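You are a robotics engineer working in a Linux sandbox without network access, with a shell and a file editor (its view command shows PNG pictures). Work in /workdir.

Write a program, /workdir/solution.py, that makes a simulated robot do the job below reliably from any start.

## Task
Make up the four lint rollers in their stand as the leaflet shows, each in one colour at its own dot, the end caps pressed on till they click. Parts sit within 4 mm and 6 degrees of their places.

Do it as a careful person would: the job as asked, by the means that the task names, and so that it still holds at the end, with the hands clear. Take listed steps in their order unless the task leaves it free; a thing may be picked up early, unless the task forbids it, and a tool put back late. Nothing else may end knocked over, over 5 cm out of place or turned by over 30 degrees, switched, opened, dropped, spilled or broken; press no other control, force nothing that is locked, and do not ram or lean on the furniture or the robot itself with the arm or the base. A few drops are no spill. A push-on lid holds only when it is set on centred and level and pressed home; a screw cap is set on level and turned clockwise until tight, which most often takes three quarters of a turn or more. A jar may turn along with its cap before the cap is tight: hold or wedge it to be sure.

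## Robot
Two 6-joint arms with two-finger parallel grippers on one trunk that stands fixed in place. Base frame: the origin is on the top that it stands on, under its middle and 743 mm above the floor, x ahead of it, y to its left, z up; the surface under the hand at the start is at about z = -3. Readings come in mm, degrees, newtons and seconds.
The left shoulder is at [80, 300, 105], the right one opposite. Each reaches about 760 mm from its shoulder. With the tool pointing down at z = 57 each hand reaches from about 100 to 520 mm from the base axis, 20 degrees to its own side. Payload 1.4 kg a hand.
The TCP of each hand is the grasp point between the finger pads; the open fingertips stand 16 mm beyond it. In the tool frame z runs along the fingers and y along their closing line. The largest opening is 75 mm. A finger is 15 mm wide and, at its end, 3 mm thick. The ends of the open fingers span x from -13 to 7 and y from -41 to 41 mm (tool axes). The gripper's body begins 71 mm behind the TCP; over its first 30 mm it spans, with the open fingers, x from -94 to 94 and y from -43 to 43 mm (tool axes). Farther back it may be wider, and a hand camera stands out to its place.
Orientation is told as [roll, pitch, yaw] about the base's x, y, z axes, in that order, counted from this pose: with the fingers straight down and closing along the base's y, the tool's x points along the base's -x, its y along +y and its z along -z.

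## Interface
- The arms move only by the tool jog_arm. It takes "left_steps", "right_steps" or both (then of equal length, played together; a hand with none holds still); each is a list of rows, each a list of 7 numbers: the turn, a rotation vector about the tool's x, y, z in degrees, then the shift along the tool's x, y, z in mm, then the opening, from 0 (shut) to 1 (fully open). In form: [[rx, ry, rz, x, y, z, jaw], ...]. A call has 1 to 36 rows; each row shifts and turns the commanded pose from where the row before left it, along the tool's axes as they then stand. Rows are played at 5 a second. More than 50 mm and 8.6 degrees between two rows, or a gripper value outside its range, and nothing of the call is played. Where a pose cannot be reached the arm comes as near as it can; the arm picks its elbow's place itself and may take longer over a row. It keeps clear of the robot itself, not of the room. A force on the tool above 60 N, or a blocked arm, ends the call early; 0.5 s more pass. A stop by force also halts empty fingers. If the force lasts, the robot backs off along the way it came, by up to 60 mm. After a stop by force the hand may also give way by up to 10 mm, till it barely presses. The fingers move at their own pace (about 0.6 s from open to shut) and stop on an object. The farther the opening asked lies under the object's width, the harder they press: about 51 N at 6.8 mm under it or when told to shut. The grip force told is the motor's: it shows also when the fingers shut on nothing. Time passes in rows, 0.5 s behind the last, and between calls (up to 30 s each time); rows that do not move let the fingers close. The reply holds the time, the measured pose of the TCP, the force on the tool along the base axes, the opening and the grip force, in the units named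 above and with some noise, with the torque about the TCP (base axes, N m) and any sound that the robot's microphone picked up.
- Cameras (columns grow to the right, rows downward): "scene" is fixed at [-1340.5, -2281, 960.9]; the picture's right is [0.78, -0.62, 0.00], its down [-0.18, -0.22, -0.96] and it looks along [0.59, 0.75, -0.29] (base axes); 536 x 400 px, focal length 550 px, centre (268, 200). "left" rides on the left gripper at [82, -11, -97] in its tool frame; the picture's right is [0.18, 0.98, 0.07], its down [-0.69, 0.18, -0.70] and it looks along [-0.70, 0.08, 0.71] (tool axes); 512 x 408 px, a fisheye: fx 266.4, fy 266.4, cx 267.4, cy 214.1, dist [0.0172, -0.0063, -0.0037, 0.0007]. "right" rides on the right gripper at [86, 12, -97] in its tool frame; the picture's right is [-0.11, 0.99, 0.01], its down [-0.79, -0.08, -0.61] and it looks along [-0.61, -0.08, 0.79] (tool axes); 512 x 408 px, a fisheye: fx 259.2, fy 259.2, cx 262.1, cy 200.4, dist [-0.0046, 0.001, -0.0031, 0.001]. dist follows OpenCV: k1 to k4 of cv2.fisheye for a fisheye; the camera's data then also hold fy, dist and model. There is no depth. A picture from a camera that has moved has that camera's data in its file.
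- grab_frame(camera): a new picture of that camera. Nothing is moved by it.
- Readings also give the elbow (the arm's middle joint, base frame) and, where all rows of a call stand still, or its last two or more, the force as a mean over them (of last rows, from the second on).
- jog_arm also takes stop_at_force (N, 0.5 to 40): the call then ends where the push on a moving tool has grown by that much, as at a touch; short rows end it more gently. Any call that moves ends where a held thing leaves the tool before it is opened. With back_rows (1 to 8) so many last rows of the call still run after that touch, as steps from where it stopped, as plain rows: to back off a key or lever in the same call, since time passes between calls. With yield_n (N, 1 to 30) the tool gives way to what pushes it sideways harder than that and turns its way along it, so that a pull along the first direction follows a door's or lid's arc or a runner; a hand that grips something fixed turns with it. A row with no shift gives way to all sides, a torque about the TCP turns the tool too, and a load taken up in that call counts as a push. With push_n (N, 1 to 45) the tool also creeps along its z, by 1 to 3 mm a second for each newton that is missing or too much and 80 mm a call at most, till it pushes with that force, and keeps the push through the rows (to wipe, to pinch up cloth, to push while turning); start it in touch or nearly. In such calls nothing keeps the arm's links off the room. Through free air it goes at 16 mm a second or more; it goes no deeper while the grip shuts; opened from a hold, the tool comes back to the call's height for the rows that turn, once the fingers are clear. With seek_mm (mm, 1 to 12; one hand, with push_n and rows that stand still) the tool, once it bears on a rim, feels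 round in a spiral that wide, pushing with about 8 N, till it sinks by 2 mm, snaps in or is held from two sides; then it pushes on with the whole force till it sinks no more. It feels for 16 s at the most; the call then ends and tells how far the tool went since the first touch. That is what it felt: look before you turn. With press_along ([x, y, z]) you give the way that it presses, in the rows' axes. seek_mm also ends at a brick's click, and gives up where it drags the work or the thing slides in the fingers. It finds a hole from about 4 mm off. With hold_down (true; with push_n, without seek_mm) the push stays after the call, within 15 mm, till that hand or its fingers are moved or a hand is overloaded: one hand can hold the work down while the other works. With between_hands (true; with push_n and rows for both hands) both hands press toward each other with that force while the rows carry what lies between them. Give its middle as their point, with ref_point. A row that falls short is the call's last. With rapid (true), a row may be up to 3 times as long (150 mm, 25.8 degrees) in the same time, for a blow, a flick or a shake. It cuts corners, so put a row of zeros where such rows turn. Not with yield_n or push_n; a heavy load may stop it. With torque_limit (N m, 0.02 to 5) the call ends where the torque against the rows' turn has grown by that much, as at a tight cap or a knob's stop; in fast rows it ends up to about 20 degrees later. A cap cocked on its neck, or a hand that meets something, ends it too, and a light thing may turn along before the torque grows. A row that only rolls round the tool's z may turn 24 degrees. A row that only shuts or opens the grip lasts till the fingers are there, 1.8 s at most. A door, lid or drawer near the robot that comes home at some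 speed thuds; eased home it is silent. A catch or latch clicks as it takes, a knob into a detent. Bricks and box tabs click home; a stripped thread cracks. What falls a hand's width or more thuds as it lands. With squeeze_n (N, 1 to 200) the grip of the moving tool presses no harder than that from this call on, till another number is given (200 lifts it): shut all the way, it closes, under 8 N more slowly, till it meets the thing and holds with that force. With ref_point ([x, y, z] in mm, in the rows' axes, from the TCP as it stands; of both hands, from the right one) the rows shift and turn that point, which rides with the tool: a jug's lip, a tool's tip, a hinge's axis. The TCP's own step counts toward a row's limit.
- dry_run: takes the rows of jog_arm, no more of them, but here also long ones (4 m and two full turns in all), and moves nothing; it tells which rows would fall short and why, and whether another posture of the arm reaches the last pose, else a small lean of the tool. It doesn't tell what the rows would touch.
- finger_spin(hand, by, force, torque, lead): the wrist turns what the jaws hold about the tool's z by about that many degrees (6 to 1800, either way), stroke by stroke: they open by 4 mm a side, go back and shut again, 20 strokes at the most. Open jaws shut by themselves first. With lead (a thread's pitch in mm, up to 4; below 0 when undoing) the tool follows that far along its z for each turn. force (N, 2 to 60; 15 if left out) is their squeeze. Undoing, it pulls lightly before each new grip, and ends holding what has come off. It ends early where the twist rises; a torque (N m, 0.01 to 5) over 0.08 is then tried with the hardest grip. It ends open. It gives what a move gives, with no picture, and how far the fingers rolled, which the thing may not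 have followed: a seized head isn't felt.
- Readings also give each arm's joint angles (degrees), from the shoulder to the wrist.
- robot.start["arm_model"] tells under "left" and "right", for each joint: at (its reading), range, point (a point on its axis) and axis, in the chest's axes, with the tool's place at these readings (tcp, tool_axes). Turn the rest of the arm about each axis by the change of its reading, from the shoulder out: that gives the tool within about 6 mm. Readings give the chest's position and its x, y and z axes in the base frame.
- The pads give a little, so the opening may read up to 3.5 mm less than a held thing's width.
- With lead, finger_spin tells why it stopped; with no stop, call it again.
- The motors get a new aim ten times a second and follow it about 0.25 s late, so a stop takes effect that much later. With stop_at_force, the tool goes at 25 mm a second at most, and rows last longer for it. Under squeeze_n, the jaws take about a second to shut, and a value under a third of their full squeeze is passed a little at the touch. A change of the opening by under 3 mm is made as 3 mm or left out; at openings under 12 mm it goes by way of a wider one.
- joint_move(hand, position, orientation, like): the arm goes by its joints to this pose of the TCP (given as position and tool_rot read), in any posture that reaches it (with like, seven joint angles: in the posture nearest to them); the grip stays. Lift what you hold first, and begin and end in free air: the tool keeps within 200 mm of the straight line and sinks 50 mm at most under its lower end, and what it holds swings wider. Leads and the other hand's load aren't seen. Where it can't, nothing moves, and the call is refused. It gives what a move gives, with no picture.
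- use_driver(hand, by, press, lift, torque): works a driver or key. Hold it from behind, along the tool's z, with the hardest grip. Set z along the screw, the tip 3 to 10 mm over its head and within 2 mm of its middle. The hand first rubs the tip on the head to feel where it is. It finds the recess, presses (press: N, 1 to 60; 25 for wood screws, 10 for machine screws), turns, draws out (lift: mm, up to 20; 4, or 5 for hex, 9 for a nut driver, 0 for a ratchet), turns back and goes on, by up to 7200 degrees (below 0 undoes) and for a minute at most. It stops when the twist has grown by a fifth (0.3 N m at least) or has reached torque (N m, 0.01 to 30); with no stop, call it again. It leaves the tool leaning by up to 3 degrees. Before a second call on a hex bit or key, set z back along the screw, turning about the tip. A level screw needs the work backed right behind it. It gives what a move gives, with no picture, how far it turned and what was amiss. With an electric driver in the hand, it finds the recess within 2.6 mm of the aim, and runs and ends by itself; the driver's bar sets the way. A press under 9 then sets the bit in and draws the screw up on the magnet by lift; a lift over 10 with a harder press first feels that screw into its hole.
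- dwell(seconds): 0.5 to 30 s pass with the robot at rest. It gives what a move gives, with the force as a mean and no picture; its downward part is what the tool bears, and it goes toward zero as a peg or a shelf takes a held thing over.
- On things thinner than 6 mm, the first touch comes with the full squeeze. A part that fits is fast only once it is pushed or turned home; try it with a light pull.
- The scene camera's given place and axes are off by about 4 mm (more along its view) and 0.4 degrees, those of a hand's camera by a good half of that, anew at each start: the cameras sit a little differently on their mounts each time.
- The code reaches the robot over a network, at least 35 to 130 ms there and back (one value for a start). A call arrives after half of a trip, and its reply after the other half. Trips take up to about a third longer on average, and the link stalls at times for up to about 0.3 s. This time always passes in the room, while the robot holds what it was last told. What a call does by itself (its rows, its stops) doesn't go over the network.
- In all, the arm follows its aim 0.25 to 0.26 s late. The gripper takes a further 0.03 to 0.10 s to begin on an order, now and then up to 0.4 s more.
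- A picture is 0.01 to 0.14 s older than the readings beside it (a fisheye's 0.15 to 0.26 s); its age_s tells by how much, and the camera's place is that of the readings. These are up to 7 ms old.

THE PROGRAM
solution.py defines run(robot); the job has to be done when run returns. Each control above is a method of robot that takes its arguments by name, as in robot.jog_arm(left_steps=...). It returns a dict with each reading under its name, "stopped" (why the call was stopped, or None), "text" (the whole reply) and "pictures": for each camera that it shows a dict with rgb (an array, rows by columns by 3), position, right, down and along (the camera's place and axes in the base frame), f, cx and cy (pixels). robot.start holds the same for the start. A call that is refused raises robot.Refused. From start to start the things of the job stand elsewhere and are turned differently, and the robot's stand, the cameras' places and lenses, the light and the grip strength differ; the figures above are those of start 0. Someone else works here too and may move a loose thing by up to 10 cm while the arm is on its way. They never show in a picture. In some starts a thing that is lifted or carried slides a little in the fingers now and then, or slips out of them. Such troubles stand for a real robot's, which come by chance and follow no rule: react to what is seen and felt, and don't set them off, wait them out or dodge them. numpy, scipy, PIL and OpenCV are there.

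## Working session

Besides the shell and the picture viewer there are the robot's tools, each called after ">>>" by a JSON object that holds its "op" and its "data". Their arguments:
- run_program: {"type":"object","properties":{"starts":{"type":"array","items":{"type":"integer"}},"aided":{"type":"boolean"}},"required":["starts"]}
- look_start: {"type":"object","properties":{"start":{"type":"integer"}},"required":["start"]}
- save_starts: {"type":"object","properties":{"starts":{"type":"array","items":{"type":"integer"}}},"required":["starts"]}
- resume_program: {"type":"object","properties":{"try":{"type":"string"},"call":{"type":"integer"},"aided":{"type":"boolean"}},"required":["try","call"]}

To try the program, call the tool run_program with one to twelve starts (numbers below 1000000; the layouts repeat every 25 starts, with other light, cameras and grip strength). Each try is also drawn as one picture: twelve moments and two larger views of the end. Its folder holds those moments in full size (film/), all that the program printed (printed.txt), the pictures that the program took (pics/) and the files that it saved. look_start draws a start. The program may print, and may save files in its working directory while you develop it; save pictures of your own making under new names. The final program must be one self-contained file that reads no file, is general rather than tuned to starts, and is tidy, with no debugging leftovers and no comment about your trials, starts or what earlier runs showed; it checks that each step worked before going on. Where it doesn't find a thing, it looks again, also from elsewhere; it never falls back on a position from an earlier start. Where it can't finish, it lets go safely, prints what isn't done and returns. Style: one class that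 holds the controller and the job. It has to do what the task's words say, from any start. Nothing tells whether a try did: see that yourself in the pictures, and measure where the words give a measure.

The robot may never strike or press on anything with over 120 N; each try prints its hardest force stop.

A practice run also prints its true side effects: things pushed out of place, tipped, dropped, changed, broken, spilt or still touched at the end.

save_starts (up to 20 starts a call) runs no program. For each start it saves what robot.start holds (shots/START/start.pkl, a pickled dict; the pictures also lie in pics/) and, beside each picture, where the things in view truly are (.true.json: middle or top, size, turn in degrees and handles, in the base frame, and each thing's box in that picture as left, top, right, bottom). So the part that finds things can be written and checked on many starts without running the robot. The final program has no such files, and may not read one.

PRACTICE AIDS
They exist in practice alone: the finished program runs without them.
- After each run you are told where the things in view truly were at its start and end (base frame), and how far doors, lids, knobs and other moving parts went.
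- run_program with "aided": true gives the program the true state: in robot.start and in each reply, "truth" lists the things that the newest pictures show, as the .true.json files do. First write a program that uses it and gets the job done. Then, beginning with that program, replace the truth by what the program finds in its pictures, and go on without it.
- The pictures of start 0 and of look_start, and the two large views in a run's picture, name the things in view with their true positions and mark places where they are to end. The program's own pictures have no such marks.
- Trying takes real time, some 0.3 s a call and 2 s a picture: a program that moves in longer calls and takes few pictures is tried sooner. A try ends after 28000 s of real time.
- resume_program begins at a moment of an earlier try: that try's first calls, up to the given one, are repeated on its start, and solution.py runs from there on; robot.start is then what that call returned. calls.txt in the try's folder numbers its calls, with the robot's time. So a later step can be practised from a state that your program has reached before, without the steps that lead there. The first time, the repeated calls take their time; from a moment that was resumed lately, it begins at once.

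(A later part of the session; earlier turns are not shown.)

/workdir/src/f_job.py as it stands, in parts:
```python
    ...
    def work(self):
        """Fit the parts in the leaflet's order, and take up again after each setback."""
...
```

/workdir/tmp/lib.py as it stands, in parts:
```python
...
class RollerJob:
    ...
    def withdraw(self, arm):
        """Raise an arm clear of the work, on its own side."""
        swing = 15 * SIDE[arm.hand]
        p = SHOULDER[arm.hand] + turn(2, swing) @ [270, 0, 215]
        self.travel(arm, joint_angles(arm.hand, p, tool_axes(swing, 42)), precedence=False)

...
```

```bash
cd /workdir && cat src/e_plan.py src/f_job.py
```

```text
    # ------------------------------------------------------------------------------------------ planning

    def part(self, kind, colour):
        return next(thing for thing in self.things if (thing.kind, thing.colour) == (kind, colour))

    def seat(self, kind, colour):
        """Where this kind of part belongs on the roller of a colour, and how far above that it starts to engage."""
        if kind == "handle":
            place = socket_place(self.stand.order.index(colour)) + Z * SEAT_HEIGHT[kind]
            parent, rest = self.stand, "socketed"
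        else:
            place, parent, rest = Z * SEAT_HEIGHT[kind], self.part("handle", colour), "threaded"
        return Record(name=(kind, colour), parent=parent, rest=rest, place=place, entry=ENTRY[kind] * self.scale)

    def seat_pose(self, seat):
        if seat.parent is None:
            return seat.place + Z * self.bench, np.eye(3)
        p, R = self.pose(seat.parent)
        return p + R @ seat.place * self.scale, R

    def occupant(self, kind, colour):
        return next((thing for thing in self.located() if thing.seat == (kind, colour)), None)

    def spare_seats(self, thing):
        """Where a part can wait for another grip: a handle in a free socket, any other on a bare spot of the bench."""
        if thing.kind == "handle":
            return [self.seat("handle", colour) for colour in COLOURS if not self.occupant("handle", colour)]
        spots = BENCH_GRID[::10, ::10][cv2.blur(self.bare, (35, 35))[::10, ::10] > 0.6].astype(float)
        spots = spots[(np.abs(spots[:, 0] - 300) < 220) & (np.abs(spots[:, 1]) < 300)]
        room = np.min([distance(spots + Z * (self.bench + 5), *shape)
                       for distance, shape, _ in self.surroundings(self.arms["left"]).shapes], 0)
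        merit = np.minimum(room, 100) - length(spots - [300, 0, 0]) / 8
        chosen = []
        for i in np.argsort(-merit):
            if room[i] > RADIUS[thing.kind] + 18 and all(length(spots[i] - spot) > 55 for spot in chosen):
                chosen.append(spots[i])
        return [Record(name=None, parent=None, rest="standing", place=spot, entry=0) for spot in chosen[:12]]

    def grips(self, kind):
        """Ways to hold a kind of part: tool poses in its frame, with its width there and how awkward each is."""
        ways = []
        if kind in ("ring", "cap"):
            for lean in range(10, 50, 5):
                tip = np.array([-4 * np.cos(2 * lean * DEGREE), 0, HEIGHT[kind] / 5])
                ways.append((tip - tool_axes(0, lean) @ FINGER[0][0], lean, RADIUS[kind], abs(lean - 35) / 60))
        elif kind == "handle":
            for height, radius, cost in ((66, RADIUS[kind], 0), (112, ROD_RADIUS, 0.7), (185, ROD_RADIUS, 1.2)):
                ways += [(Z * height * self.scale - 6 * tool_axes(0, lean)[:, 2], lean, radius, cost)
                         for lean in range(20, 105, 5)]
        else:
            ways = [(Z * height * self.scale, lean, RADIUS[kind], abs(height - 55) / 70 + abs(lean - 45) / 80)
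                    for height in (45, 60, 75, 90) for lean in (20, 32, 42, 50, 58, 65, 72)]
        points, leans, radii, costs = map(np.array, zip(*ways))
        return Record(p=points, R=tool_axes(0 * leans, leans), width=2 * radii * self.scale, cost=costs)

    def rate(self, arm, p, R, opening, near):
        """Merit and postures of candidate motions, each a row of points with one rotation; -inf if impossible."""
        q = joint_angles(arm.hand, p, R[..., None, :, :])
        room = joint_room(q).min(-1)
        merit, able = np.full(room.shape, -np.inf), room > 0
        if able.any():
            balls, around = gripper_balls(min(opening, FULL_OPENING), arm.mount[0]), self.surroundings(arm, near, [])
            gap = self.clearance(arm, q[able].reshape(-1, 6), balls, around, True).reshape(able.sum(), -1).min(1)
            twist = np.abs(q[able][:, 0, 4:]) @ [1 / 200, 1 / 400]
            ease = 1.5 * np.sqrt(np.clip(gap / 16, 0, 1)) + 0.8 * np.sqrt(np.minimum(room[able] / 10, 1)) - twist
            merit[able] = np.where(gap > 1.5, ease, -np.inf)
        return merit, q

    def pickings(self, arm, thing, grips):
        """For each grip, the best way for an arm to take a part where it now rests."""
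        p, R = self.pose(thing)
        if thing.rest == "lying":
            ends = [(p, R[:, 2]), (p + R[:, 2] * HEIGHT[thing.kind] * self.scale, -R[:, 2])]
            feet, axes = map(np.array, zip(*ends[:1 if thing.kind == "handle" else 2]))
            across = unit(np.cross(Z, axes))
            frames = np.stack([np.cross(across, axes), across, axes], -1)
        else:
            feet, frames = p, R @ turn(2, np.arange(0, 360, 10))
        points, tools = feet + np.einsum("fij,gj->gfi", frames, grips.p), frames @ grips.R[:, None]
        back = tools[..., 2] * BACK_OFF[thing.kind]
        motions = np.stack([points, points - back / 2, points - back, points + Z * LIFT / 2, points + Z * LIFT], 2)
        merit, q = self.rate(arm, motions, tools, grips.width.max() + GRASP_ROOM, [thing.slot])
        return [Record(merit=merit[g, f] - grips.cost[g], postures=q[g, f], width=grips.width[g],
                       p=(points[g, f] - p) @ R, R=R.T @ tools[g, f]) for g, f in enumerate(merit.argmax(1))]

    def placings(self, arm, thing, grips, seat):
        """For each grip, the best way for an arm to bring a part to a seat; it may have to slide the last bit."""
        p, R = self.seat_pose(seat)
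        slides = np.repeat(SLIDES[thing.kind] if seat.entry else [0], 36)
        frames = R @ turn(2, 10 * np.arange(len(slides)))
        points, tools = p + np.einsum("fij,gj->gfi", frames, grips.p), frames @ grips.R[:, None]
        lowest, back = points + slides[:, None] * Z, tools[..., 2] * BACK_OFF[thing.kind]
        way_down = np.linspace(lowest, points + Z * (seat.entry + ARRIVAL[thing.kind]), 4, axis=2)
        motions = np.concatenate([way_down, np.stack([lowest - back / 2, lowest - back], 2)], 2)
        near = [other.slot for other in self.things if other is thing or (
            seat.rest == "threaded" and (other is seat.parent or other.parent is seat.parent))]
        merit, q = self.rate(arm, motions, tools, grips.width.max() + RELEASE_ROOM, near)
        merit -= (slides - slides.min()) / 25
        return [Record(merit=merit[g, f], postures=q[g, f], R=tools[g, f], slide=slides[f])
                for g, f in enumerate(merit.argmax(1))]

    def placing_as_held(self, arm, seat):
        grip = Record(p=-arm.held.p[None] @ arm.held.R, R=arm.held.R.T[None], width=np.array([arm.width]))
        return self.placings(arm, arm.held, grip, seat)[0]

    def best_move(self, things, seat):
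        """The best way to bring one of some like parts to a seat with one grip; None if there is none."""
        grips, moves = self.grips(things[0].kind), []
        for arm in self.arms.values():
            pickings = [self.pickings(arm, thing, grips) for thing in things]
            able = np.flatnonzero(np.max([[picking.merit for picking in row] for row in pickings], 0) > -np.inf)
            if len(able):
                placings = self.placings(arm, things[0], Record(p=grips.p[able], R=grips.R[able], width=grips.width),
                                         seat)
                moves += [Record(merit=row[g].merit + placing.merit, arm=arm, thing=thing, seat=seat, picking=row[g],
                                 placing=placing) for thing, row in zip(things, pickings)
                          for g, placing in zip(able, placings)]
        return max((move for move in moves if move.merit > -np.inf), key=lambda move: move.merit, default=None)

    def best_relay(self, thing, goal):
        """The best move to a spare seat from which a part can reach its goal; None if there is none."""
        relays, before = [], dict(vars(thing))
        for seat in self.spare_seats(thing):
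            move = self.best_move([thing], seat)
            if move:
                thing.parent, thing.rest, (thing.p, thing.R) = None, seat.rest, self.seat_pose(seat)
                onward = self.best_move([thing], goal)
                vars(thing).update(before)
                if onward:
                    move.merit = min(move.merit, onward.merit) - 1
                    relays.append(move)
        return max(relays, key=lambda move: move.merit, default=None)

    def next_move(self, kind, colours):
        """What to move next so that the rollers of these colours get their part of this kind."""
        direct, awkward = [], []
        for colour in colours:
            things = [thing for thing in self.located() if thing.kind == kind
                      and (thing.colour == colour or (thing.colour == "grey" and not thing.seat))]
            move = self.best_move(things, self.seat(kind, colour))
            direct += [move] if move else []
            awkward += [] if move and move.merit > EASY else [(thing, colour, move) for thing in things]
        easy = [move for move in direct if move.merit > EASY]
        if kind != "handle" and easy:
            return min(easy, key=lambda move: move.merit)
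        for thing, colour, move in awkward:
            relay = self.best_relay(thing, self.seat(kind, colour))
            if relay and (not move or relay.merit > move.merit):
                return relay
            if move and thing.seat:
                return move
        if direct:
            return max(direct, key=lambda move: (bool(move.thing.seat),
                                                 length(self.seat_pose(move.seat)[0] - SHOULDER[move.arm.hand])))
        return self.clearing_move(awkward[0][0])

    def clearing_move(self, thing):
        """A move that takes away a part that stands in the way of this one."""
        p = self.pose(thing)[0]
        others = [other for other in self.located() if other.rest == "standing" and other.kind in ORDER
                  and other is not thing and length(other.p - p) < 170]
        for other in sorted(others, key=lambda other: length(other.p - p) - HEIGHT[other.kind]):
            for seat in self.spare_seats(other):
                move = length(seat.place - p) > 170 and self.best_move([other], seat)
                if move:
                    return move
        raise RuntimeError(f"neither arm can bring the {thing.colour} {thing.kind} to its place")

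    # ------------------------------------------------------------------------------------------ handling a part

    def watch(self, thing):
        """Look with both cameras. True if one sees the thing, False if it is missing, None if neither can tell."""
        seen = [self.look(arm).seen.get(thing.slot) for arm in sorted(self.arms.values(), key=lambda arm: not arm.held)]
        return True if True in seen else False if False in seen else None

    def stand_by(self, arm, seat, placing, postures):
        """Take the other arm out of the way of this one's postures, to where it sees the seat from the side."""
        other = self.arms[OTHER[arm.hand]]
        mouth, heading = self.seat_pose(seat)[0] + Z * seat.entry, np.cross(placing.R[:, 1], Z)
        if not self.viewpoint(other, mouth, 210, 25, heading, np.vstack([postures, placing.postures, arm.q])):
            self.withdraw(other)

    def pick_up(self, arm, thing, picking):
        """Take a part from where it rests, looking at it on the way in, and lift it."""
        def grasp(back):
            p, R = self.pose(thing)
            return p + R @ (picking.p - back * picking.R[:, 2]), R @ picking.R

        planned, hover = grasp(0)[0], grasp(BACK_OFF[thing.kind])
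        arm.jaw = min(picking.width + GRASP_ROOM, FULL_OPENING)
        self.travel(arm, joint_angles(arm.hand, *hover))
        for back, tolerance in ((14, 2.5), (0, 1.1)):
            seen = self.study(self.still_picture(arm)).seen[thing.slot]
            if seen is False or (back and not seen) or length(grasp(0)[0] - planned) > 10:
                thing.missed += not seen
                self.glide(arm, *hover)
                raise RuntimeError(f"the {thing.colour} {thing.kind} is not where it was")
            self.settle(arm, *grasp(back), tolerance)
        self.set_jaws(arm, 0, SQUEEZE[thing.kind])
        if abs(arm.opening + 1 - picking.width) > 5:
            self.set_jaws(arm, picking.width + GRASP_ROOM)
            self.loosen(thing, 3)
            self.glide(arm, *hover)
            raise RuntimeError(f"the fingers did not close on the {thing.colour} {thing.kind}")
        self.put(thing, "held", arm, *self.pose(thing), [1.5, 0.4, 1.5, 1, 2, 1])
        thing.p[1] -= (thing.p - thing.R[:, 2] * (thing.p @ thing.R[:, 2]))[1]
        arm.held, arm.width = thing, picking.width
        if thing.R[0, 2] > 0:
            thing.p, thing.R = thing.p + thing.R[:, 2] * HEIGHT[thing.kind] * self.scale, thing.R @ turn(0, 180)
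        p, R = self.pose(arm)
        self.glide(arm, p + Z * LIFT, R)
        self.study(self.still_picture(arm))

    def carrying_pose(self, arm, seat, placing, height, offset=0):
        """The tool pose that puts the held part upright on a seat's axis, this far above the seat."""
        p, R = self.seat_pose(seat)
        axes = align(placing.R @ arm.held.R[:, 2], R[:, 2]) @ placing.R
        return p + R[:, 2] * height + offset - axes @ arm.held.p, axes

    def offset_from(self, seat, thing):
        """How far a part's foot is above a seat, and its way off the seat's axis."""
        p, R = self.seat_pose(seat)
        offset = self.pose(thing)[0] - p
        return offset @ R[:, 2], offset - R[:, 2] * (offset @ R[:, 2])

    def engage(self, arm, seat, placing):
        """Line the held part up over the mouth of its seat and start it; where it catches, lift it and try again."""
        thing, bias = arm.held, np.zeros(3)
        play, depth = LINE_UP[thing.kind], min(seat.entry, 11)
        for attempt in range(14):
            self.glide(arm, *self.carrying_pose(arm, seat, placing, seat.entry + 9))
            self.play(arm, [arm.command])
            if self.watch(thing) is False:
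                self.loosen(thing, 5)
                continue
            probe = turn(2, 137.5 * attempt) @ X * 0.5 * play * np.sqrt(max(attempt - 1, 0))
            for hop in range(7):
                self.glide(arm, *self.carrying_pose(arm, seat, placing, seat.entry + 11, 4 * placing.R[:, 1]), learn=0)
                self.glide(arm, *self.carrying_pose(arm, seat, placing, seat.entry + 3, probe + bias), learn=0.15)
                miss = self.offset_from(seat, thing)[1] - probe
                if length(miss) < play * (1 + hop / 6):
                    break
                bias = np.clip(bias - 0.5 * miss, -3, 3)
            p, R = self.pose(arm)
            way = self.offset_from(seat, thing)[0] - seat.entry + depth
            self.glide(arm, p - way * self.seat_pose(seat)[1][:, 2], R, step=4, learn=0)
            self.shake(seat)
            if self.offset_from(seat, thing)[0] < seat.entry - 0.4 * depth:
                self.watch(thing)
                height, aside = self.offset_from(seat, thing)
                if height < seat.entry - 0.4 * depth and length(aside) < 3.5:
                    return
        self.glide(arm, *self.carrying_pose(arm, seat, placing, seat.entry + ARRIVAL[thing.kind]))
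        raise RuntimeError(f"the {thing.colour} {thing.kind} does not go on")

    def shake(self, seat):
        """What carries a seat may have shifted when it was touched."""
        self.loosen(self.stand, 0.15)
        for thing in self.located() if seat.rest == "threaded" else []:
            if thing is seat.parent or thing.parent is seat.parent:
                self.loosen(thing, 0.5)

    def set_down(self, arm, seat):
        """Bring the held part to a seat, lower it, let go and see that it sits there."""
        thing = arm.held
        placing = self.placing_as_held(arm, seat)
        if placing.merit == -np.inf:
            raise RuntimeError(f"the {thing.colour} {thing.kind} can't be brought to its seat as it is held")
        arrival = self.carrying_pose(arm, seat, placing, seat.entry + ARRIVAL[thing.kind])
        self.travel(arm, joint_angles(arm.hand, *arrival))
        self.study(self.still_picture(arm))
        if seat.entry:
            if self.arms[OTHER[arm.hand]].watched is None:
                self.stand_by(arm, seat, placing, arm.q)
            self.engage(arm, seat, placing)
        height = self.offset_from(seat, thing)[0]
        for goal in np.linspace(height, placing.slide - 1, 2 + int(abs(height - placing.slide) / 30))[1:]:
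            self.glide(arm, *self.carrying_pose(arm, seat, placing, goal), step=8, learn=0)
        if thing.kind == "cap" and seat.entry:
            self.press_on(arm, seat)
        self.set_jaws(arm, arm.width + RELEASE_ROOM)
        arm.held = None
        self.put(thing, seat.rest, seat.parent, *self.seat_pose(seat), LANDING[seat.rest])
        thing.seat = seat.name
        self.shake(seat)
        p, R = self.pose(arm)
        self.glide(arm, p - R[:, 2] * BACK_OFF[thing.kind], R)
        self.play(arm, [arm.command])
        if not self.watch(thing) or abs(self.offset_from(seat, thing)[0]) > 3:
            raise RuntimeError(f"the {thing.colour} {thing.kind} does not sit in its seat")

    def press_on(self, arm, seat):
        pass

    # ------------------------------------------------------------------------------------------ the whole job

    def lacking(self, kind):
        """The colours of the rollers that don't have their part of this kind yet."""
        return [colour for colour in COLOURS
                if not self.occupant(kind, colour) or self.occupant(kind, colour).colour not in (colour, "grey")]

    def carry_out(self, move):
        self.stand_by(move.arm, move.seat, move.placing, move.picking.postures)
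        self.pick_up(move.arm, move.thing, move.picking)
        self.set_down(move.arm, move.seat)

    def put_back(self, arm):
        """Free a hand after a setback: set down what it still holds, or note that this has slipped out."""
        thing = arm.held
        if arm.opening < arm.width - 6:
            arm.held = None
            self.put(thing, "lying", None, self.pose(thing)[0] * [1, 1, 0], np.eye(3), np.ones(6))
            thing.missed = 2
            return
        for seat in self.spare_seats(thing):
            if self.placing_as_held(arm, seat).merit > -np.inf:
                self.set_down(arm, seat)
                return
        raise RuntimeError(f"there is no place to set down the {thing.colour} {thing.kind}")

    def work(self):
        """Fit the parts in the leaflet's order, and take up again after each setback."""
        self.survey()
        setbacks = 0
        for _ in range(60):
            try:
                for arm in self.arms.values():
                    if arm.held:
                        self.put_back(arm)
                self.search()
                kind = next((kind for kind in ORDER if self.lacking(kind)), None)
                if not kind:
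                    return
                self.carry_out(self.next_move(kind, self.lacking(kind)))
            except RuntimeError as setback:
                print("Setback:", setback)
                setbacks += 1
                if setbacks > SETBACKS:
                    raise
```

```bash
cd /workdir && cat w_dev.py build.py show.py ed.py; cat fake.py; cat dev.py
```

```text
import pickle,time,traceback,os
np.set_printoptions(precision=2,suppress=True,linewidth=200)
SETBACKS=3;RESUME=None
class Proxy:
    def __init__(s,robot): s.r=robot;s.n=0;s.start=robot.start;s.Refused=robot.Refused
    def __getattr__(s,name):
        def call(**k):
            s.n+=1;r=getattr(s.r,name)(**k)
            extra=[l for l in r['text'].split('\n') if l and not l.startswith(('t:','left_','right_','chest','left joints','right joints','stops so'))] if name!='grab_frame' else []
            if extra: P('  !!',name,*extra)
            return r
        return call
def P(*a): print(RB.n,*a,file=LOG,flush=True)
def nm(t): return t.colour[0]+t.kind+(str(t.slot//6%4) if t.colour=='grey' else '')
class Dev(RollerJob):
    def picture(s,arm):
        pic=s.robot.grab_frame(camera=arm.hand)['pictures'][arm.hand];rb=s.robot;s.robot=Record(grab_frame=lambda camera:{'pictures':{camera:pic}})
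        v=super().picture(arm);s.robot=rb;v.n=RB.n
        if len(SV)<22 and not RESUME:
            SV.append(dict(h=arm.hand,r=s.reading,pic=pic,slack=arm.slack))
            if len(SV)==22: pickle.dump(dict(log=SV,start=RB.start),open('log.pkl','wb'))
        else: pickle.dump((s.state(False),arm.hand,pic),open('v%04d.pkl'%RB.n,'wb'))
        return v
    def state(s,full=True): return {k:v for k,v in vars(s).items() if k!='robot' and (full or k!='bare')}
    def survey(s):
        if RESUME:
            vars(s).update(pickle.load(open(RESUME,'rb')));RB.n=int(RESUME[-8:-4]);return
        super().survey();P('SURVEY bench %.1f scale %.3f'%(s.bench,s.scale),'missing',[nm(t) for t in s.things if not t.rest])
    def study(s,v):
        super().study(v);h=[a.held for a in s.arms.values() if a.held]
        P('  look',v.arm.hand,'seen',sum(x is True for x in v.seen.values()),'missed',*[nm(t) for t in s.things if v.seen.get(t.slot) is False],
          *([('| held',v.seen[h[0].slot]),h[0].p,h[0].R[:,2]] if h else []));return v
    def carry_out(s,m):
        pickle.dump(s.state(),open('c%04d.pkl'%RB.n,'wb'))
        P('MOVE t=%.0f real=%.0f'%(s.reading['t'],time.time()-T0),nm(m.thing),m.arm.hand,m.seat.name or m.seat.place,'merit %.1f lean %.0f h %.0f slide %d'%(m.merit,angle_between(m.picking.R[:,2],-Z),m.picking.p[2],m.placing.slide),m.thing.p.round(),m.placing.postures[0].round())
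        try: super().carry_out(m)
        except RuntimeError as e: P('SETBACK',e,[f.name for f in traceback.extract_tb(e.__traceback__)]);raise
        P(' placed',*s.offset_from(m.seat,m.thing),'tilt %.1f'%angle_between(s.pose(m.thing)[1][:,2],Z))
    def set_jaws(s,arm,*a):
        super().set_jaws(arm,*a);P(' jaws',np.array(a),arm.opening,s.reading[arm.hand+'_gripper_force'])
    def glide(s,arm,p,R,*a,**k):
        super().glide(arm,p,R,*a,**k);P('   glide',p.round(1),'err',(s.pose(arm)[0]-p).round(1),'F',s.reading[arm.hand+'_contact_force'])
    def offset_from(s,seat,thing):
        r=super().offset_from(seat,thing);P('    over mouth %.1f'%(r[0]-seat.entry),r[1][:2]);return r
def run(robot):
    global RB,LOG,SV,T0
    RB,LOG,SV,T0=Proxy(robot),open('log.txt','w'),[],time.time()
    j=Dev(RB)
    try: j.run() if hasattr(j,'run') else j.work()
    except Exception as e: P(traceback.format_exc());print('EXC',repr(e))
    pickle.dump(j.state(),open('c%04d.pkl'%RB.n,'wb'));P('END real=%.0f'%(time.time()-T0))
import sys,dev
open('/workdir/solution.py','w').write(dev.source()+''.join(open(f).read() for f in sys.argv[1:]))
"""show.py run n1 n2 ... : overlays of logged pictures (after studying them)"""
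from dev import *
from mont import mont
import os
S=load()
def at(d,n):
    fs=sorted(glob.glob(d+'/v*.pkl'));f=min(fs,key=lambda f:abs(int(f[-8:-4])-n))
    st,h,pic=pickle.load(open(f,'rb'));j=S.RollerJob.__new__(S.RollerJob);vars(j).update(st);j.robot=S.Record(grab_frame=lambda camera:{'pictures':{camera:pic}})
    return j,j.picture(j.arms[h])
def rd(x): return glob.glob('/workdir/runs/'+(x.replace('_','_start') if '_' in x else x+'*'))[0]
if __name__=='__main__':
    k=float(os.environ.get('K',1.5));ims=[]
    for n in sys.argv[2:]:
        j,v=at(rd(sys.argv[1]),int(n));j.study(v);im=overlay(S,j,v,k)[int(float(os.environ.get('TOP',100))*k):].copy();cv2.putText(im,n,(5,20),0,0.7,(0,0,255),2);ims.append(im)
    mont(ims,'tmp/a.png',min(len(ims),int(os.environ.get('C',2))),1)
import re
def sub(f,a,b,n=1):
    p='/workdir/src/'+f;s=open(p).read();assert s.count(a)>=1,(f,a);assert n==0 or s.count(a)==n,(f,a,s.count(a));open(p,'w').write(s.replace(a,b))
def fn(f,name,new):
    p='/workdir/src/'+f;s=open(p).read()
    m=re.search(r'^( *)(@staticmethod\n *)?def '+name+r'\(.*\n((\1 +.*)?\n)*',s,re.M);assert m,name
    old=m.group(0);tail=old[len(old.rstrip('\n')):]
    open(p,'w').write(s.replace(old,new.strip('\n')+tail if new else ''))
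"""Kinematics-only stand-in for the robot, with perfect perception, to test planning."""
from dev import *
import json,os,traceback
S=load()
class Robot:
    class Refused(Exception): pass
    def __init__(s,start):
        s.start=start;s.r=dict(start);s.calls=s.rows=s.pics=0;s.width={'left':0,'right':0}
        s.P={h:(np.array(start[h+'_position']),S.Rotation.from_euler('xyz',start[h+'_tool_rot'],degrees=True).as_matrix()@S.TOOL_DOWN) for h in S.SIDE}
    def reply(s):
        s.calls+=1
        for h,(p,R) in s.P.items():
            s.r[h+'_position']=list(p);s.r[h+'_tool_rot']=list(S.Rotation.from_matrix(R@S.TOOL_DOWN).as_euler('xyz',degrees=True));s.r[h+'_mean force']=[0,0,0]
        return dict(s.r,stopped=None,text='click')
    def joint_move(s,hand,position,orientation):
        s.P[hand]=(np.array(position),S.Rotation.from_euler('xyz',orientation,degrees=True).as_matrix()@S.TOOL_DOWN);return s.reply()
    def jog_arm(s,**k):
        json.dumps(k)
        for h in S.SIDE:
            for r in k.get(h+'_steps',[]):
                assert np.isfinite(r).all() and 0<=r[6]<=1
                p,R=s.P[h];s.P[h]=(p+R@r[3:6],R@S.rotation(r[:3]));s.r[h+'_opening']=max(75*r[6],s.width[h]);s.rows+=1
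        return s.reply()
    def grab_frame(s,camera): return {'text':'','pictures':{camera:s.start['pictures'][camera]}}
def layout(n):
    T={}
    for f in glob.glob(f'/workdir/shots/{n}/pics/*.true.json'):
        d=json.load(open(f))
        for t in (d if isinstance(d,list) else d['things']): T[(t['name'],tuple(t['centre']))]=t
    return list(T.values())
class Job(S.RollerJob):
    def picture(s,arm): s.robot.pics+=1;return S.Record(arm=arm)
    def study(s,v): v.seen={t.slot:True for t in s.things};return v
    def pick_up(s,arm,thing,picking): s.robot.width[arm.hand]=picking.width;super().pick_up(arm,thing,picking)
    def press_on(s,*a): pass
    def map_bench(s,views):
        rng=np.random.default_rng(s.seed);T=layout(s.n);jit=s.seed>=25
        s.scale=rng.uniform(0.95,1.05);s.bare=np.ones(S.BENCH_GRID.shape[:2],np.float32)
        for t in T:
            n=t['name'].split();kind=n[-1];c=np.array(t['centre']);yaw=[v for k,v in t.items() if 'turn' in k or 'yaw' in k][0]
            x=[x for x in s.things if x.kind==kind and not x.rest and (n[0] not in S.COLOURS or x.colour==n[0])]
            if not x: continue
            x=x[0];foot=c*[1,1,0]+S.Z*s.bench
            if kind=='stand': x.order=[S.COLOURS[i] for i in rng.permutation(4)];s.put(x,'standing',None,foot,S.turn(2,yaw+180*rng.integers(2)),[1]*6)
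            elif kind=='handle':
                ax=S.turn(2,yaw+90)@S.X;s.put(x,'lying',None,foot+S.Z*25*s.scale-ax*105*s.scale,S.align(S.Z,ax),[1]*6)
                s.trays.append((foot+S.Z*(25*s.scale-24),S.align(S.X,ax),np.array([130,45,18])))
            else: s.put(x,'standing',None,foot,np.eye(3),[1]*6)
        edge=max([455]+[max(h[0][0],h[1][0])+h[2]+22 for x in s.located() if -390<x.p[1]<40 for h in s.hulls(x)])
        s.boxes=[(np.array([edge,-170,s.bench])+S.turn(1,31)@[60,0,175],S.turn(1,31),np.array([60,220,175])),(np.array([830,0,0]),np.eye(3),np.array([100,900,600]))]
        for x in s.things:
            while not x.rest:
                p=np.array([rng.uniform(80,560),rng.uniform(-270,380),s.bench])
                if min(d(p[None]+5*S.Z,*sh)[0] for h in S.SIDE for d,sh,_ in s.surroundings(s.arms[h]).shapes)>42: s.put(x,'standing',None,p,np.eye(3),[1]*6)
def trial(seed,verbose=False):
    n=seed%25;rb=Robot(pickle.load(open(f'/workdir/shots/{n}/start.pkl','rb')));j=Job(rb);j.n,j.seed=n,seed;t=time.time();out=[]
    try:
        j.survey()
        for kind in S.ORDER:
            out.append('|')
            while j.lacking(kind) and len(out)<45:
                m=j.next_move(kind,j.lacking(kind));relay=m.seat.name is None or m.thing.colour not in (m.seat.name[1],'grey')
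                out.append('%s%s%.1f'%('*'*relay,m.arm.hand[0],m.merit))
                if verbose: print(kind,out[-1],'lean %.0f h %.0f slide %d'%(S.angle_between(m.picking.R[:,2],-S.Z),m.picking.p[2],m.placing.slide),'%.1f'%m.picking.merit,m.picking.postures[0].round(),m.placing.postures[0].round())
                j.carry_out(m)
    except RuntimeError as e: out.append('FAIL '+str(e)+' @'+','.join(f.name for f in traceback.extract_tb(e.__traceback__)[1:]))
    print(seed,'%.0fs'%(time.time()-t),rb.calls,rb.rows,' '.join(out),flush=True);return j
if __name__=='__main__':
    for a in sys.argv[1:]: trial(int(a),len(sys.argv)==2)
import glob,pickle,time,sys,numpy as np,cv2,types
np.set_printoptions(precision=2,suppress=True,linewidth=200)
def source(): return ''.join(open(f).read() for f in sorted(glob.glob('/workdir/src/[a-y]_*.py')))
def load():
    open('/workdir/tmp/lib.py','w').write(source());sys.path.insert(0,'/workdir/tmp');import lib;return lib
def overlay(S,job,view,k=2,gam=0.7):
    im=cv2.resize((255*(np.clip(view.image[...,::-1],0,255)/255)**gam).astype(np.uint8),None,fx=k,fy=k,interpolation=cv2.INTER_CUBIC)
    for t in job.located():
        e=job.expected_edges(view,t,np.zeros(7))
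        col={True:(0,255,255),False:(255,0,255),None:(255,255,255)}[getattr(view,'seen',{}).get(t.slot,True)]
        for u in e.pixels:
            x,y=np.round((u+0.5)*k-0.5).astype(int);im[y:y+1+(k>2),x:x+1+(k>2)]=col
    return im[::-1,::-1]
def compare(S,job,truth):
    out=[]
    for t in truth:
        n=t['name'].split();kind={'stand':'stand','handle':'handle','ring':'ring','core':'core','refill':'refill','cap':'cap'}[n[-1]]
        c=[x for x in job.located() if x.kind==kind and (n[0] not in S.COLOURS or x.colour==n[0])]
        if not c: out.append((t['name'],np.full(3,999.)));continue
        d=[job.pose(x)[0]+job.pose(x)[1][:,2]*job.scale*S.HEIGHT['socket' if kind=='stand' else kind]/2-t['centre'] for x in c]
        out.append((t['name'],min(d,key=np.linalg.norm)))
    return out
```

View /workdir/start0/pics/000_scene.png

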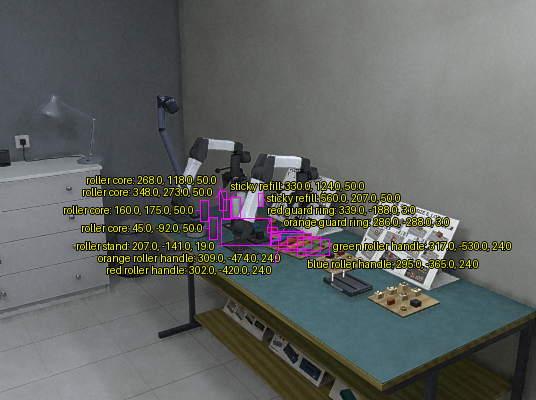

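```bash
cd /workdir && export OMP_NUM_THREADS=1 && cat >> src/f_job.py <<'EOF'

    def run(self):
        try:
            self.work()
        except RuntimeError as error:
            print("Stopped:", error)
        for arm in self.arms.values():
            self.withdraw(arm)
EOF
tail -c 600 src/f_job.py; python build.py w_dev.py && python -c "import ast;ast.parse(open('solution.py').read())" && time python fake.py 1
```

```text
h()
                kind = next((kind for kind in ORDER if self.lacking(kind)), None)
                if not kind:
                    return
                self.carry_out(self.next_move(kind, self.lacking(kind)))
            except RuntimeError as setback:
                print("Setback:", setback)
                setbacks += 1
                if setbacks > SETBACKS:
                    raise

    def run(self):
        try:
            self.work()
        except RuntimeError as error:
            print("Stopped:", error)
        for arm in self.arms.values():
            self.withdraw(arm)
handle r3.6 lean 75 h 114 slide 0 1.4 [-2. 21. 17. 67. -0.  0.] [ 64.  -8.  56. -32. -14.  -4.]
handle r3.6 lean 75 h 114 slide 0 1.4 [-11.  22.  16.  67.   2.  -9.] [ 62. -31.  69. -24.  -7.  -2.]
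handle r3.1 lean 75 h 114 slide 0 1.3 [-21.  24.  12.  68.   5. -18.] [ 35. -50.  74.  -3. -42. -14.]
handle r3.1 lean 65 h 69 slide 10 1.6 [-30.  28.  12.  73.  12. -26.] [ 85. -55.  70.  33.  56.  43.]
ring r3.1 lean 35 h 19 slide 40 2.3 [ 21. -16.  58.  13.   1.   1.] [ 52. -22.  29.  51. -15. -22.]
ring l3.2 lean 45 h 18 slide 10 1.8 [-51.  29.  12.   8.  20.  22.] [-78.  -9.  29.  42. -36. -47.]
ring r3.2 lean 45 h 18 slide 10 1.7 [ 45.  20.  26.   5. -24. -26.] [ 61. -48.  50.  47.  22.  24.]
ring l3.5 lean 45 h 18 slide 10 1.8 [-42.  18.  28.   2.  19.  21.] [-59. -37.  48.  34.  -5.  -5.]
core r4.1 lean 42 h 75 slide 0 1.9 [ 60.  44. -27.  33. -13. -15.] [ 58. -28.  30.  46.  -1.  -1.]
core l4.1 lean 42 h 75 slide 0 1.8 [-6. 23.  5. 25. 22. 26.] [-62. -16.  22.  42.   6.   7.]
core r4.0 lean 42 h 75 slide 0 1.7 [ 87. -31.  56.  26.  18.  21.] [70.  3.  6. 39.  1.  1.]
core r3.9 lean 50 h 75 slide 0 1.6 [ 71.  51. -39.  55. -46. -59.] [ 45. -50.  41.  49.  -3.  -2.]
refill l4.2 lean 42 h 75 slide 0 2.0 [-32. -13.  46.  15.  -1.  -1.] [-62. -16.  22.  42.   6.   7.]
refill l4.1 lean 42 h 75 slide 0 2.0 [-2. 10. 24. 15. -1. -1.] [-66.   0.   9.  40.  10.  11.]
refill r4.3 lean 50 h 60 slide 0 2.0 [ 73.  52. -33.  24.  18.  15.] [ 54. -51.  45.  47.  12.  10.]
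refill l4.4 lean 50 h 60 slide 0 2.2 [ 12. -13.  55.  -1.   2.   1.] [-59. -39.  42.  37.  -6.  -5.]
cap l4.2 lean 35 h 20 slide 0 2.0 [-84. -29.  65.  20.  -8. -12.] [-57. -22.  12.  65.  -4.  -5.]
cap l4.5 lean 40 h 20 slide 0 2.2 [-12.  -7.  54.   3.  -1.  -2.] [-73.  19. -26.  56.  -1.  -2.]
cap l4.6 lean 35 h 20 slide 0 2.3 [ 17. -20.  60.  15.   4.   5.] [-65.  -9.   3.  61.  -2.  -3.]
cap *l2.6 lean 10 h 20 slide 0 1.3 [ 35. -34.  62.  53.  -4. -25.] [-20.   9.  29.  42.  -0.  -0.]
cap l4.6 lean 35 h 20 slide 0 2.3 [-20. -13.  56.  12.  -0.  -0.] [-69.   7. -13.  61.   1.   2.]
1 24s 712 3169 | r3.6 r3.6 r3.1 r3.1 | r3.1 l3.2 r3.2 l3.5 | r4.1 l4.1 r4.0 r3.9 | l4.2 l4.1 r4.3 l4.4 | l4.2 l4.5 l4.6 *l2.6 l4.6
real	0m24.381s
user	0m24.136s
sys	0m0.228s
```

>>> {"op": "run_program", "data": {"starts": [1], "aided": true}}

```text
start 1: the program ran to its end; ended at 263 s after 209 calls; force stops 0; side effects: roller handle3 is still touched; picture: runs/014_start1/film.png
truly, at the start (base frame, mm): roller stand middle [211.0, -31.0, 20.0], turned 89.0 degrees; orange roller handle middle [286.0, -417.0, 25.0], turned -92.0 degrees; orange guard ring middle [316.0, -201.0, 4.0], turned -111.0 degrees; roller core middle [529.0, 203.0, 51.0], turned 5.0 degrees; sticky refill middle [341.0, 130.0, 51.0], turned 90.0 degrees; blue roller handle middle [291.0, -307.0, 25.0], turned -92.0 degrees; blue guard ring middle [363.0, -31.0, 4.0], turned -93.0 degrees; roller core middle [150.0, 241.0, 51.0], turned -60.0 degrees; sticky refill middle [277.0, 287.0, 51.0], turned 62.0 degrees; green roller handle middle [283.0, -470.0, 25.0], turned -92.0 degrees; green guard ring middle [339.0, 53.0, 4.0], turned -103.0 degrees; roller core middle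 [322.0, 214.0, 51.0], turned -91.0 degrees; sticky refill middle [391.0, 368.0, 51.0], turned -40.0 degrees; red roller handle middle [288.0, -362.0, 25.0], turned -92.0 degrees; red guard ring middle [343.0, -118.0, 4.0], turned -30.0 degrees; roller core middle [109.0, -55.0, 51.0], turned 135.0 degrees
truly, at the end (base frame, mm): roller stand middle [211.0, -31.0, 20.0], turned 89.0 degrees; orange roller handle middle [201.0, -155.0, 120.0], turned -36.0 degrees; orange guard ring middle [316.0, -201.0, 4.0], turned -111.0 degrees; roller core middle [529.0, 203.0, 51.0], turned 5.0 degrees; sticky refill middle [341.0, 130.0, 51.0], turned 90.0 degrees; blue roller handle middle [291.0, -307.0, 25.0], turned -92.0 degrees; blue guard ring middle [363.0, -31.0, 4.0], turned -93.0 degrees; roller core middle [150.0, 241.0, 51.0], turned -60.0 degrees; sticky refill middle [277.0, 287.0, 51.0], turned 62.0 degrees; green roller handle middle [284.0, -470.0, 25.0], turned -93.0 degrees; green guard ring middle [339.0, 53.0, 4.0], turned -103.0 degrees; roller core middle [322.0, 214.0, 51.0], turned -91.0 degrees; sticky refill middle [391.0, 368.0, 51.0], turned -40.0 degrees; red roller handle middle [315.0, -363.0, 318.0], turned -100.0 degrees; red guard ring middle [343.0, -118.0, 4.0], turned -30.0 degrees; roller core middle [109.0, -55.0, 51.0], turned 135.0 degrees
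Setback: a pose is out of the right arm's reach
Setback: there is no place to set down the red handle
Setback: there is no place to set down the red handle
Setback: there is no place to set down the red handle
Stopped: there is no place to set down the red handle
```

```bash
cd /workdir && cat runs/014_start1/log.txt | cut -c1-170 | head -130
```

```text
65   !! jog_arm right hand out of reach, approached as far as the arm can: row 1 (row 1: joint 4 at its end (1 is at the shoulder); short by 7.0 mm and 1.0 degrees)
78 SURVEY bench -4.4 scale 1.034 missing []
78 MOVE t=82 real=76 ohandle right ('handle', 'green') merit 2.4 lean 75 h 117 slide 0 [ 171. -417.   24.] [ 62. -32.  69. -22.  -6.  -2.]
82   look right seen 6 missed
83    glide [ 291.8 -423.3   42.9] err [ 8.8 -3.2 -2.9] F [3.8, -0.5, -0.1]
84    glide [ 291.8 -423.3   42.9] err [ 4.4 -2.2 -0.8] F [3.4, -0.3, -0.9]
85    glide [ 291.8 -423.3   42.9] err [ 4.8 -1.8 -0. ] F [3.5, -0.4, 0.3]
86    glide [ 291.8 -423.3   42.9] err [ 1.3 -0.6  0.3] F [1.9, -1.9, -0.6]
88   look right seen 6 missed
89    glide [ 288.1 -423.    29.8] err [-2.4  0.3 -5.7] F [1.2, 0.3, 3.4]
90    glide [ 288.1 -423.    29.8] err [-0.1 -0.3 -1.5] F [2.1, 0.2, -1.2]
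91  jaws [ 0 35] 9.5 32.9
92    glide [ 288.7 -423.6   74.2] err [12.2 -3.1  5.7] F [-0.2, 0.4, -1.4]
94   look right seen 7 missed ('| held', True) [113.    -0.07  34.41] [-0.96  0.01 -0.27]
100   look right seen 10 missed ('| held', True) [113.71   0.03  34.29] [-0.96  0.01 -0.27]
101    glide [204.1   3.4 167.1] err [ 0.1 -5.  -7.2] F [1.1, -1.2, 1.7]
103   look right seen 10 missed ('| held', True) [114.04   0.08  34.01] [-0.96  0.01 -0.27]
104   look left seen 14 missed ('| held', True) [112.93   1.42  35.65] [-0.97  0.01 -0.26]
105    glide [200.2   0.9 168.8] err [-1.8 -0.9  0.2] F [0.5, 0.6, -0.9]
106    glide [203.8  -0.7 160.8] err [ 4.9 -5.2 -0.7] F [-0.5, 0.1, 1.9]
106     over mouth 2.4 [ 5.67 -3.54]
107    glide [200.2   0.9 168.8] err [ 0.2 -4.1 -7.5] F [1.3, -1.3, -3.6]
108    glide [201.    1.  160.8] err [-1.  -4.1 -2. ] F [1.4, 1.2, 1.8]
108     over mouth 1.1 [-3.82 -1.45]
109    glide [200.2   0.9 168.8] err [-1.1 -3.7 -8. ] F [0.3, -1.3, -1.9]
110    glide [202.9   1.8 160.8] err [-0.6 -2.7 -1.8] F [-1.3, 0.2, 1.3]
110     over mouth 1.2 [-1.86 -0.47]
111    glide [200.2   0.9 168.8] err [ 0.2 -5.3 -5.8] F [0.1, -0.3, -2.9]
112    glide [203.8   2.  160.8] err [-0.9 -1.6 -3.1] F [-1.2, -1.4, 1.4]
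112     over mouth -0.1 [-1.19  0.52]
112     over mouth -0.1 [-1.19  0.52]
113    glide [202.9   0.4 146.8] err [-1.1 -1.4 -2. ] F [-0.4, 2.6, 2.0]
113     over mouth -12.9 [-2.15  0.47]
114   look right seen 10 missed ('| held', True) [113.76   0.36  35.08] [-0.97  0.01 -0.26]
115   look left seen 14 missed ('| held', True) [113.71   0.34  35.35] [-0.97  0.01 -0.26]
115     over mouth -13.3 [-0.41 -0.2 ]
115     over mouth -13.3 [-0.41 -0.2 ]
116    glide [202.8   0.9 125.3] err [ 0.1 -0.4  3.8] F [-0.7, -2.8, 4.0]
117  jaws [25.92] 25.5 0.0
118    glide [184.8 -47.  132.6] err [ 3.3 -4.7 -3.4] F [-0.9, 1.8, 1.8]
120   look left seen 14 missed
121   look right seen 11 missed
121     over mouth -30.2 [-0.11 -0.1 ]
121     over mouth -30.2 [-0.11 -0.1 ]
121  placed 2.3145701000226175 [-0.11 -0.1   0.  ] tilt 0.2
121 MOVE t=145 real=146 ohandle left ('handle', 'orange') merit 4.1 lean 65 h 71 slide 0 [-41.  -9.  12.] [-57.  29.   4.  28.  61.  57.]
125   look left seen 12 missed
126    glide [192.   25.4  86. ] err [-0.  -3.5  2.1] F [-0.4, -0.2, 2.0]
127    glide [192.   25.4  86. ] err [ 0.6 -0.5 -2. ] F [-0.9, -1.7, 0.4]
129   look left seen 8 missed
130    glide [199.1  13.   80.7] err [ 2.4 -4.6  5.9] F [-1.7, 2.0, 0.1]
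131    glide [199.1  13.   80.7] err [ 0.4 -1.4 -1.3] F [1.1, -2.6, -0.5]
132    glide [199.1  13.   80.7] err [-0.7 -0.6 -0.4] F [0.2, -2.1, -0.1]
133  jaws [ 0 35] 27.6 33.9
134    glide [197.5  14.8 122.6] err [0.1 0.7 2.9] F [0.8, 0.5, -1.9]
136   look left seen 13 missed ('| held', True) [57.3  -0.47 34.2 ] [-0.92 -0.02 -0.4 ]
139   look left seen 7 missed ('| held', True) [58.   -0.56 33.56] [-0.92 -0.02 -0.39]
141    glide [ 197.8 -149.2  116.3] err [ 2.   2.5 -8.5] F [-0.3, -0.4, 2.3]
143   look left seen 7 missed ('| held', True) [57.79 -1.08 30.24] [-0.95 -0.01 -0.32]
144   look right seen 9 missed ('| held', True) [54.6  -1.71 37.28] [-0.92 -0.02 -0.39]
145    glide [ 202.6 -143.5  116.3] err [ 0.3  0.4 12.8] F [0.5, -2.5, -0.2]
146    glide [ 198.6 -144.1  108.4] err [ 4.9 -1.5 -0.1] F [0.8, 0.2, 1.6]
146     over mouth 2.9 [ 5.78 -1.98]
147    glide [ 202.6 -143.5  116.3] err [-0.3 -3.2 17.6] F [-0.1, -0.9, -2.3]
148    glide [ 195.7 -143.1  108.4] err [ 4.4 -0.6  0.3] F [1.2, 0.9, 3.0]
148     over mouth 3.4 [2.2  0.09]
149    glide [ 202.6 -143.5  116.3] err [-1.7 -2.5 17.4] F [0.1, 0.3, -1.7]
150    glide [ 195.6 -143.1  108.4] err [ 4.3 -0.5  0.1] F [0.4, 1.1, 2.3]
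150     over mouth 3.2 [2.06 0.19]
151    glide [ 202.6 -143.5  116.3] err [-0.8 -2.9 18. ] F [-0.7, 0.2, -1.5]
152    glide [ 195.6 -143.2  108.4] err [ 2.9 -1.8 -0.8] F [0.5, 0.4, 1.8]
152     over mouth 2.3 [ 0.63 -1.1 ]
152     over mouth 2.3 [ 0.63 -1.1 ]
153    glide [ 198.5 -145.    94.4] err [-0.  -2.8  1.4] F [1.2, -0.8, 2.3]
153     over mouth -9.5 [ 0.56 -4.26]
154   look left seen 6 missed ('| held', True) [56.68 -0.66 35.99] [-0.92 -0.02 -0.39]
155   look right seen 9 missed ('| held', True) [56.74 -0.83 35.69] [-0.92 -0.02 -0.39]
155     over mouth -11.6 [ 0.75 -1.68]
155     over mouth -11.6 [ 0.75 -1.68]
156    glide [ 198.1 -146.7   73.4] err [ 0.3 -2.3  3.4] F [-0.6, 1.1, 4.1]
157  jaws [43.9] 43.6 0.0
158    glide [ 192.6 -102.2   91.7] err [ 0.1 -0.9  8.8] F [0.2, -2.9, -0.3]
160   look left seen 9 missed
161   look right seen 11 missed
161     over mouth -31.3 [-0.19 -0.55]
161     over mouth -31.3 [-0.19 -0.55]
161  placed 1.2413912594761618 [-0.19 -0.55  0.  ] tilt 0.8
161 MOVE t=195 real=205 rhandle right ('handle', 'red') merit 3.4 lean 80 h 117 slide 0 [ 174. -362.   25.] [ 64.  -8.  60. -41. -15.  -3.]
165   look right seen 7 missed
166    glide [ 292.8 -368.    44.4] err [ 8.  -2.3 -0.2] F [1.8, 0.5, -0.1]
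167    glide [ 292.8 -368.    44.4] err [ 3.7 -1.3 -2.2] F [0.9, 0.5, -0.8]
168    glide [ 292.8 -368.    44.4] err [ 3.6 -1.2 -2.2] F [3.4, -0.7, 0.1]
169    glide [ 292.8 -368.    44.4] err [ 0.7 -1.2 -1.1] F [2.8, -0.7, 0.5]
171   look right seen 7 missed
172    glide [ 290.4 -367.8   30.7] err [-2.5 -0.6 -6.5] F [0.6, -0.3, 3.4]
173    glide [ 290.4 -367.8   30.7] err [ 1.4 -1.  -0.4] F [3.0, -0.4, -0.9]
174    glide [ 290.4 -367.8   30.7] err [ 0.2 -0.7 -5.9] F [-2.8, -0.2, 0.4]
175    glide [ 290.4 -367.8   30.7] err [ 1.1 -0.6 -1.4] F [3.5, -0.3, -0.8]
176  jaws [ 0 35] 9.6 32.9
177    glide [ 291.4 -368.3   75.3] err [ 9.9 -2.7  4. ] F [0.6, 1.2, -1.5]
179   look right seen 7 missed ('| held', True) [115.43   0.32  24.99] [-0.98  0.01 -0.19]
184   look right seen 8 missed ('| held', True) [116.76   0.2   17.09] [-0.99  0.01 -0.11]
185    glide [205.2  81.2 168. ] err [ -5.8  -8.7 -21.9] F [-0.5, -1.9, 1.4]
187   look right seen 7 missed ('| held', True) [117.84   0.76   6.48] [-1.    0.   -0.04]
188   look left seen 12 missed ('| held', True) [117.15   0.87   5.67] [-1.    0.   -0.02]
189    glide [202.4  85.4 169.5] err [ -3.6  -7.3 -17.7] F [0.6, -1.8, 2.0]
190    glide [206.3  84.4 161.5] err [ 0.2 -4.9 -9.7] F [-2.0, -3.3, -1.3]
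190     over mouth -6.8 [-0.59 -7.33]
191    glide [202.4  85.4 169.5] err [-1.9 -5.2 -8.2] F [1.0, -0.6, -2.1]
192    glide [206.6  87.4 161.5] err [ 2.3 -4.8 -6.8] F [-2.0, -3.1, -0.8]
192     over mouth -3.9 [ 1.88 -3.84]
193    glide [202.4  85.4 169.5] err [ 1.  -6.2 -7.6] F [2.0, 0.2, -3.1]
194    glide [205.6  87.4 161.5] err [-1.4 -3.3 -5.1] F [-0.6, -2.6, 0.6]
194     over mouth -2.1 [-2.66 -2.  ]
195    glide [202.4  85.4 169.5] err [-2.1 -4.7 -6.4] F [0.3, -0.3, -2.6]
196    glide [206.9  87.4 161.5] err [ 2.3 -4.6 -5.7] F [-1.5, -3.4, 0.0]
196     over mouth -2.8 [ 2.52 -3.18]
197    glide [202.4  85.4 169.5] err [ 2.4 -5.9 -6.8] F [0.8, -0.3, -2.7]
198    glide [205.7  87.4 161.5] err [ 1.1 -2.7 -3.5] F [-1.2, -4.4, 1.0]
198     over mouth -0.6 [ 0.48 -0.52]
198     over mouth -0.6 [ 0.48 -0.52]
199    glide [206.8  84.7 147.5] err [ -2.5  -4.6 -10.1] F [-0.7, -0.5, 1.6]
199     over mouth -21.1 [-2.57 -6.43]
200   look right seen 6 missed ('| held', True) [115.96  -0.01 -20.59] [-0.98  0.01  0.18]
201   look left seen 12 missed ('| held', True) [113.96   0.54 -22.87] [-0.98  0.    0.21]
201     over mouth -17.9 [ -8.82 -34.71]
202    glide [206.6  86.  166.5] err [  5.4  -8.7 -16.5] F [0.5, -1.2, 1.4]
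204   look right seen 6 missed ('| held', True) [109.33   0.22 -39.59] [-0.94  0.01  0.34]
205   look left seen 12 missed ('| held', True) [109.33   0.11 -38.99] [-0.94  0.01  0.34]
205 SETBACK a pose is out of the right arm's reach ['carry_out', 'carry_out', 'set_down', 'engage', 'glide', 'glide']
```

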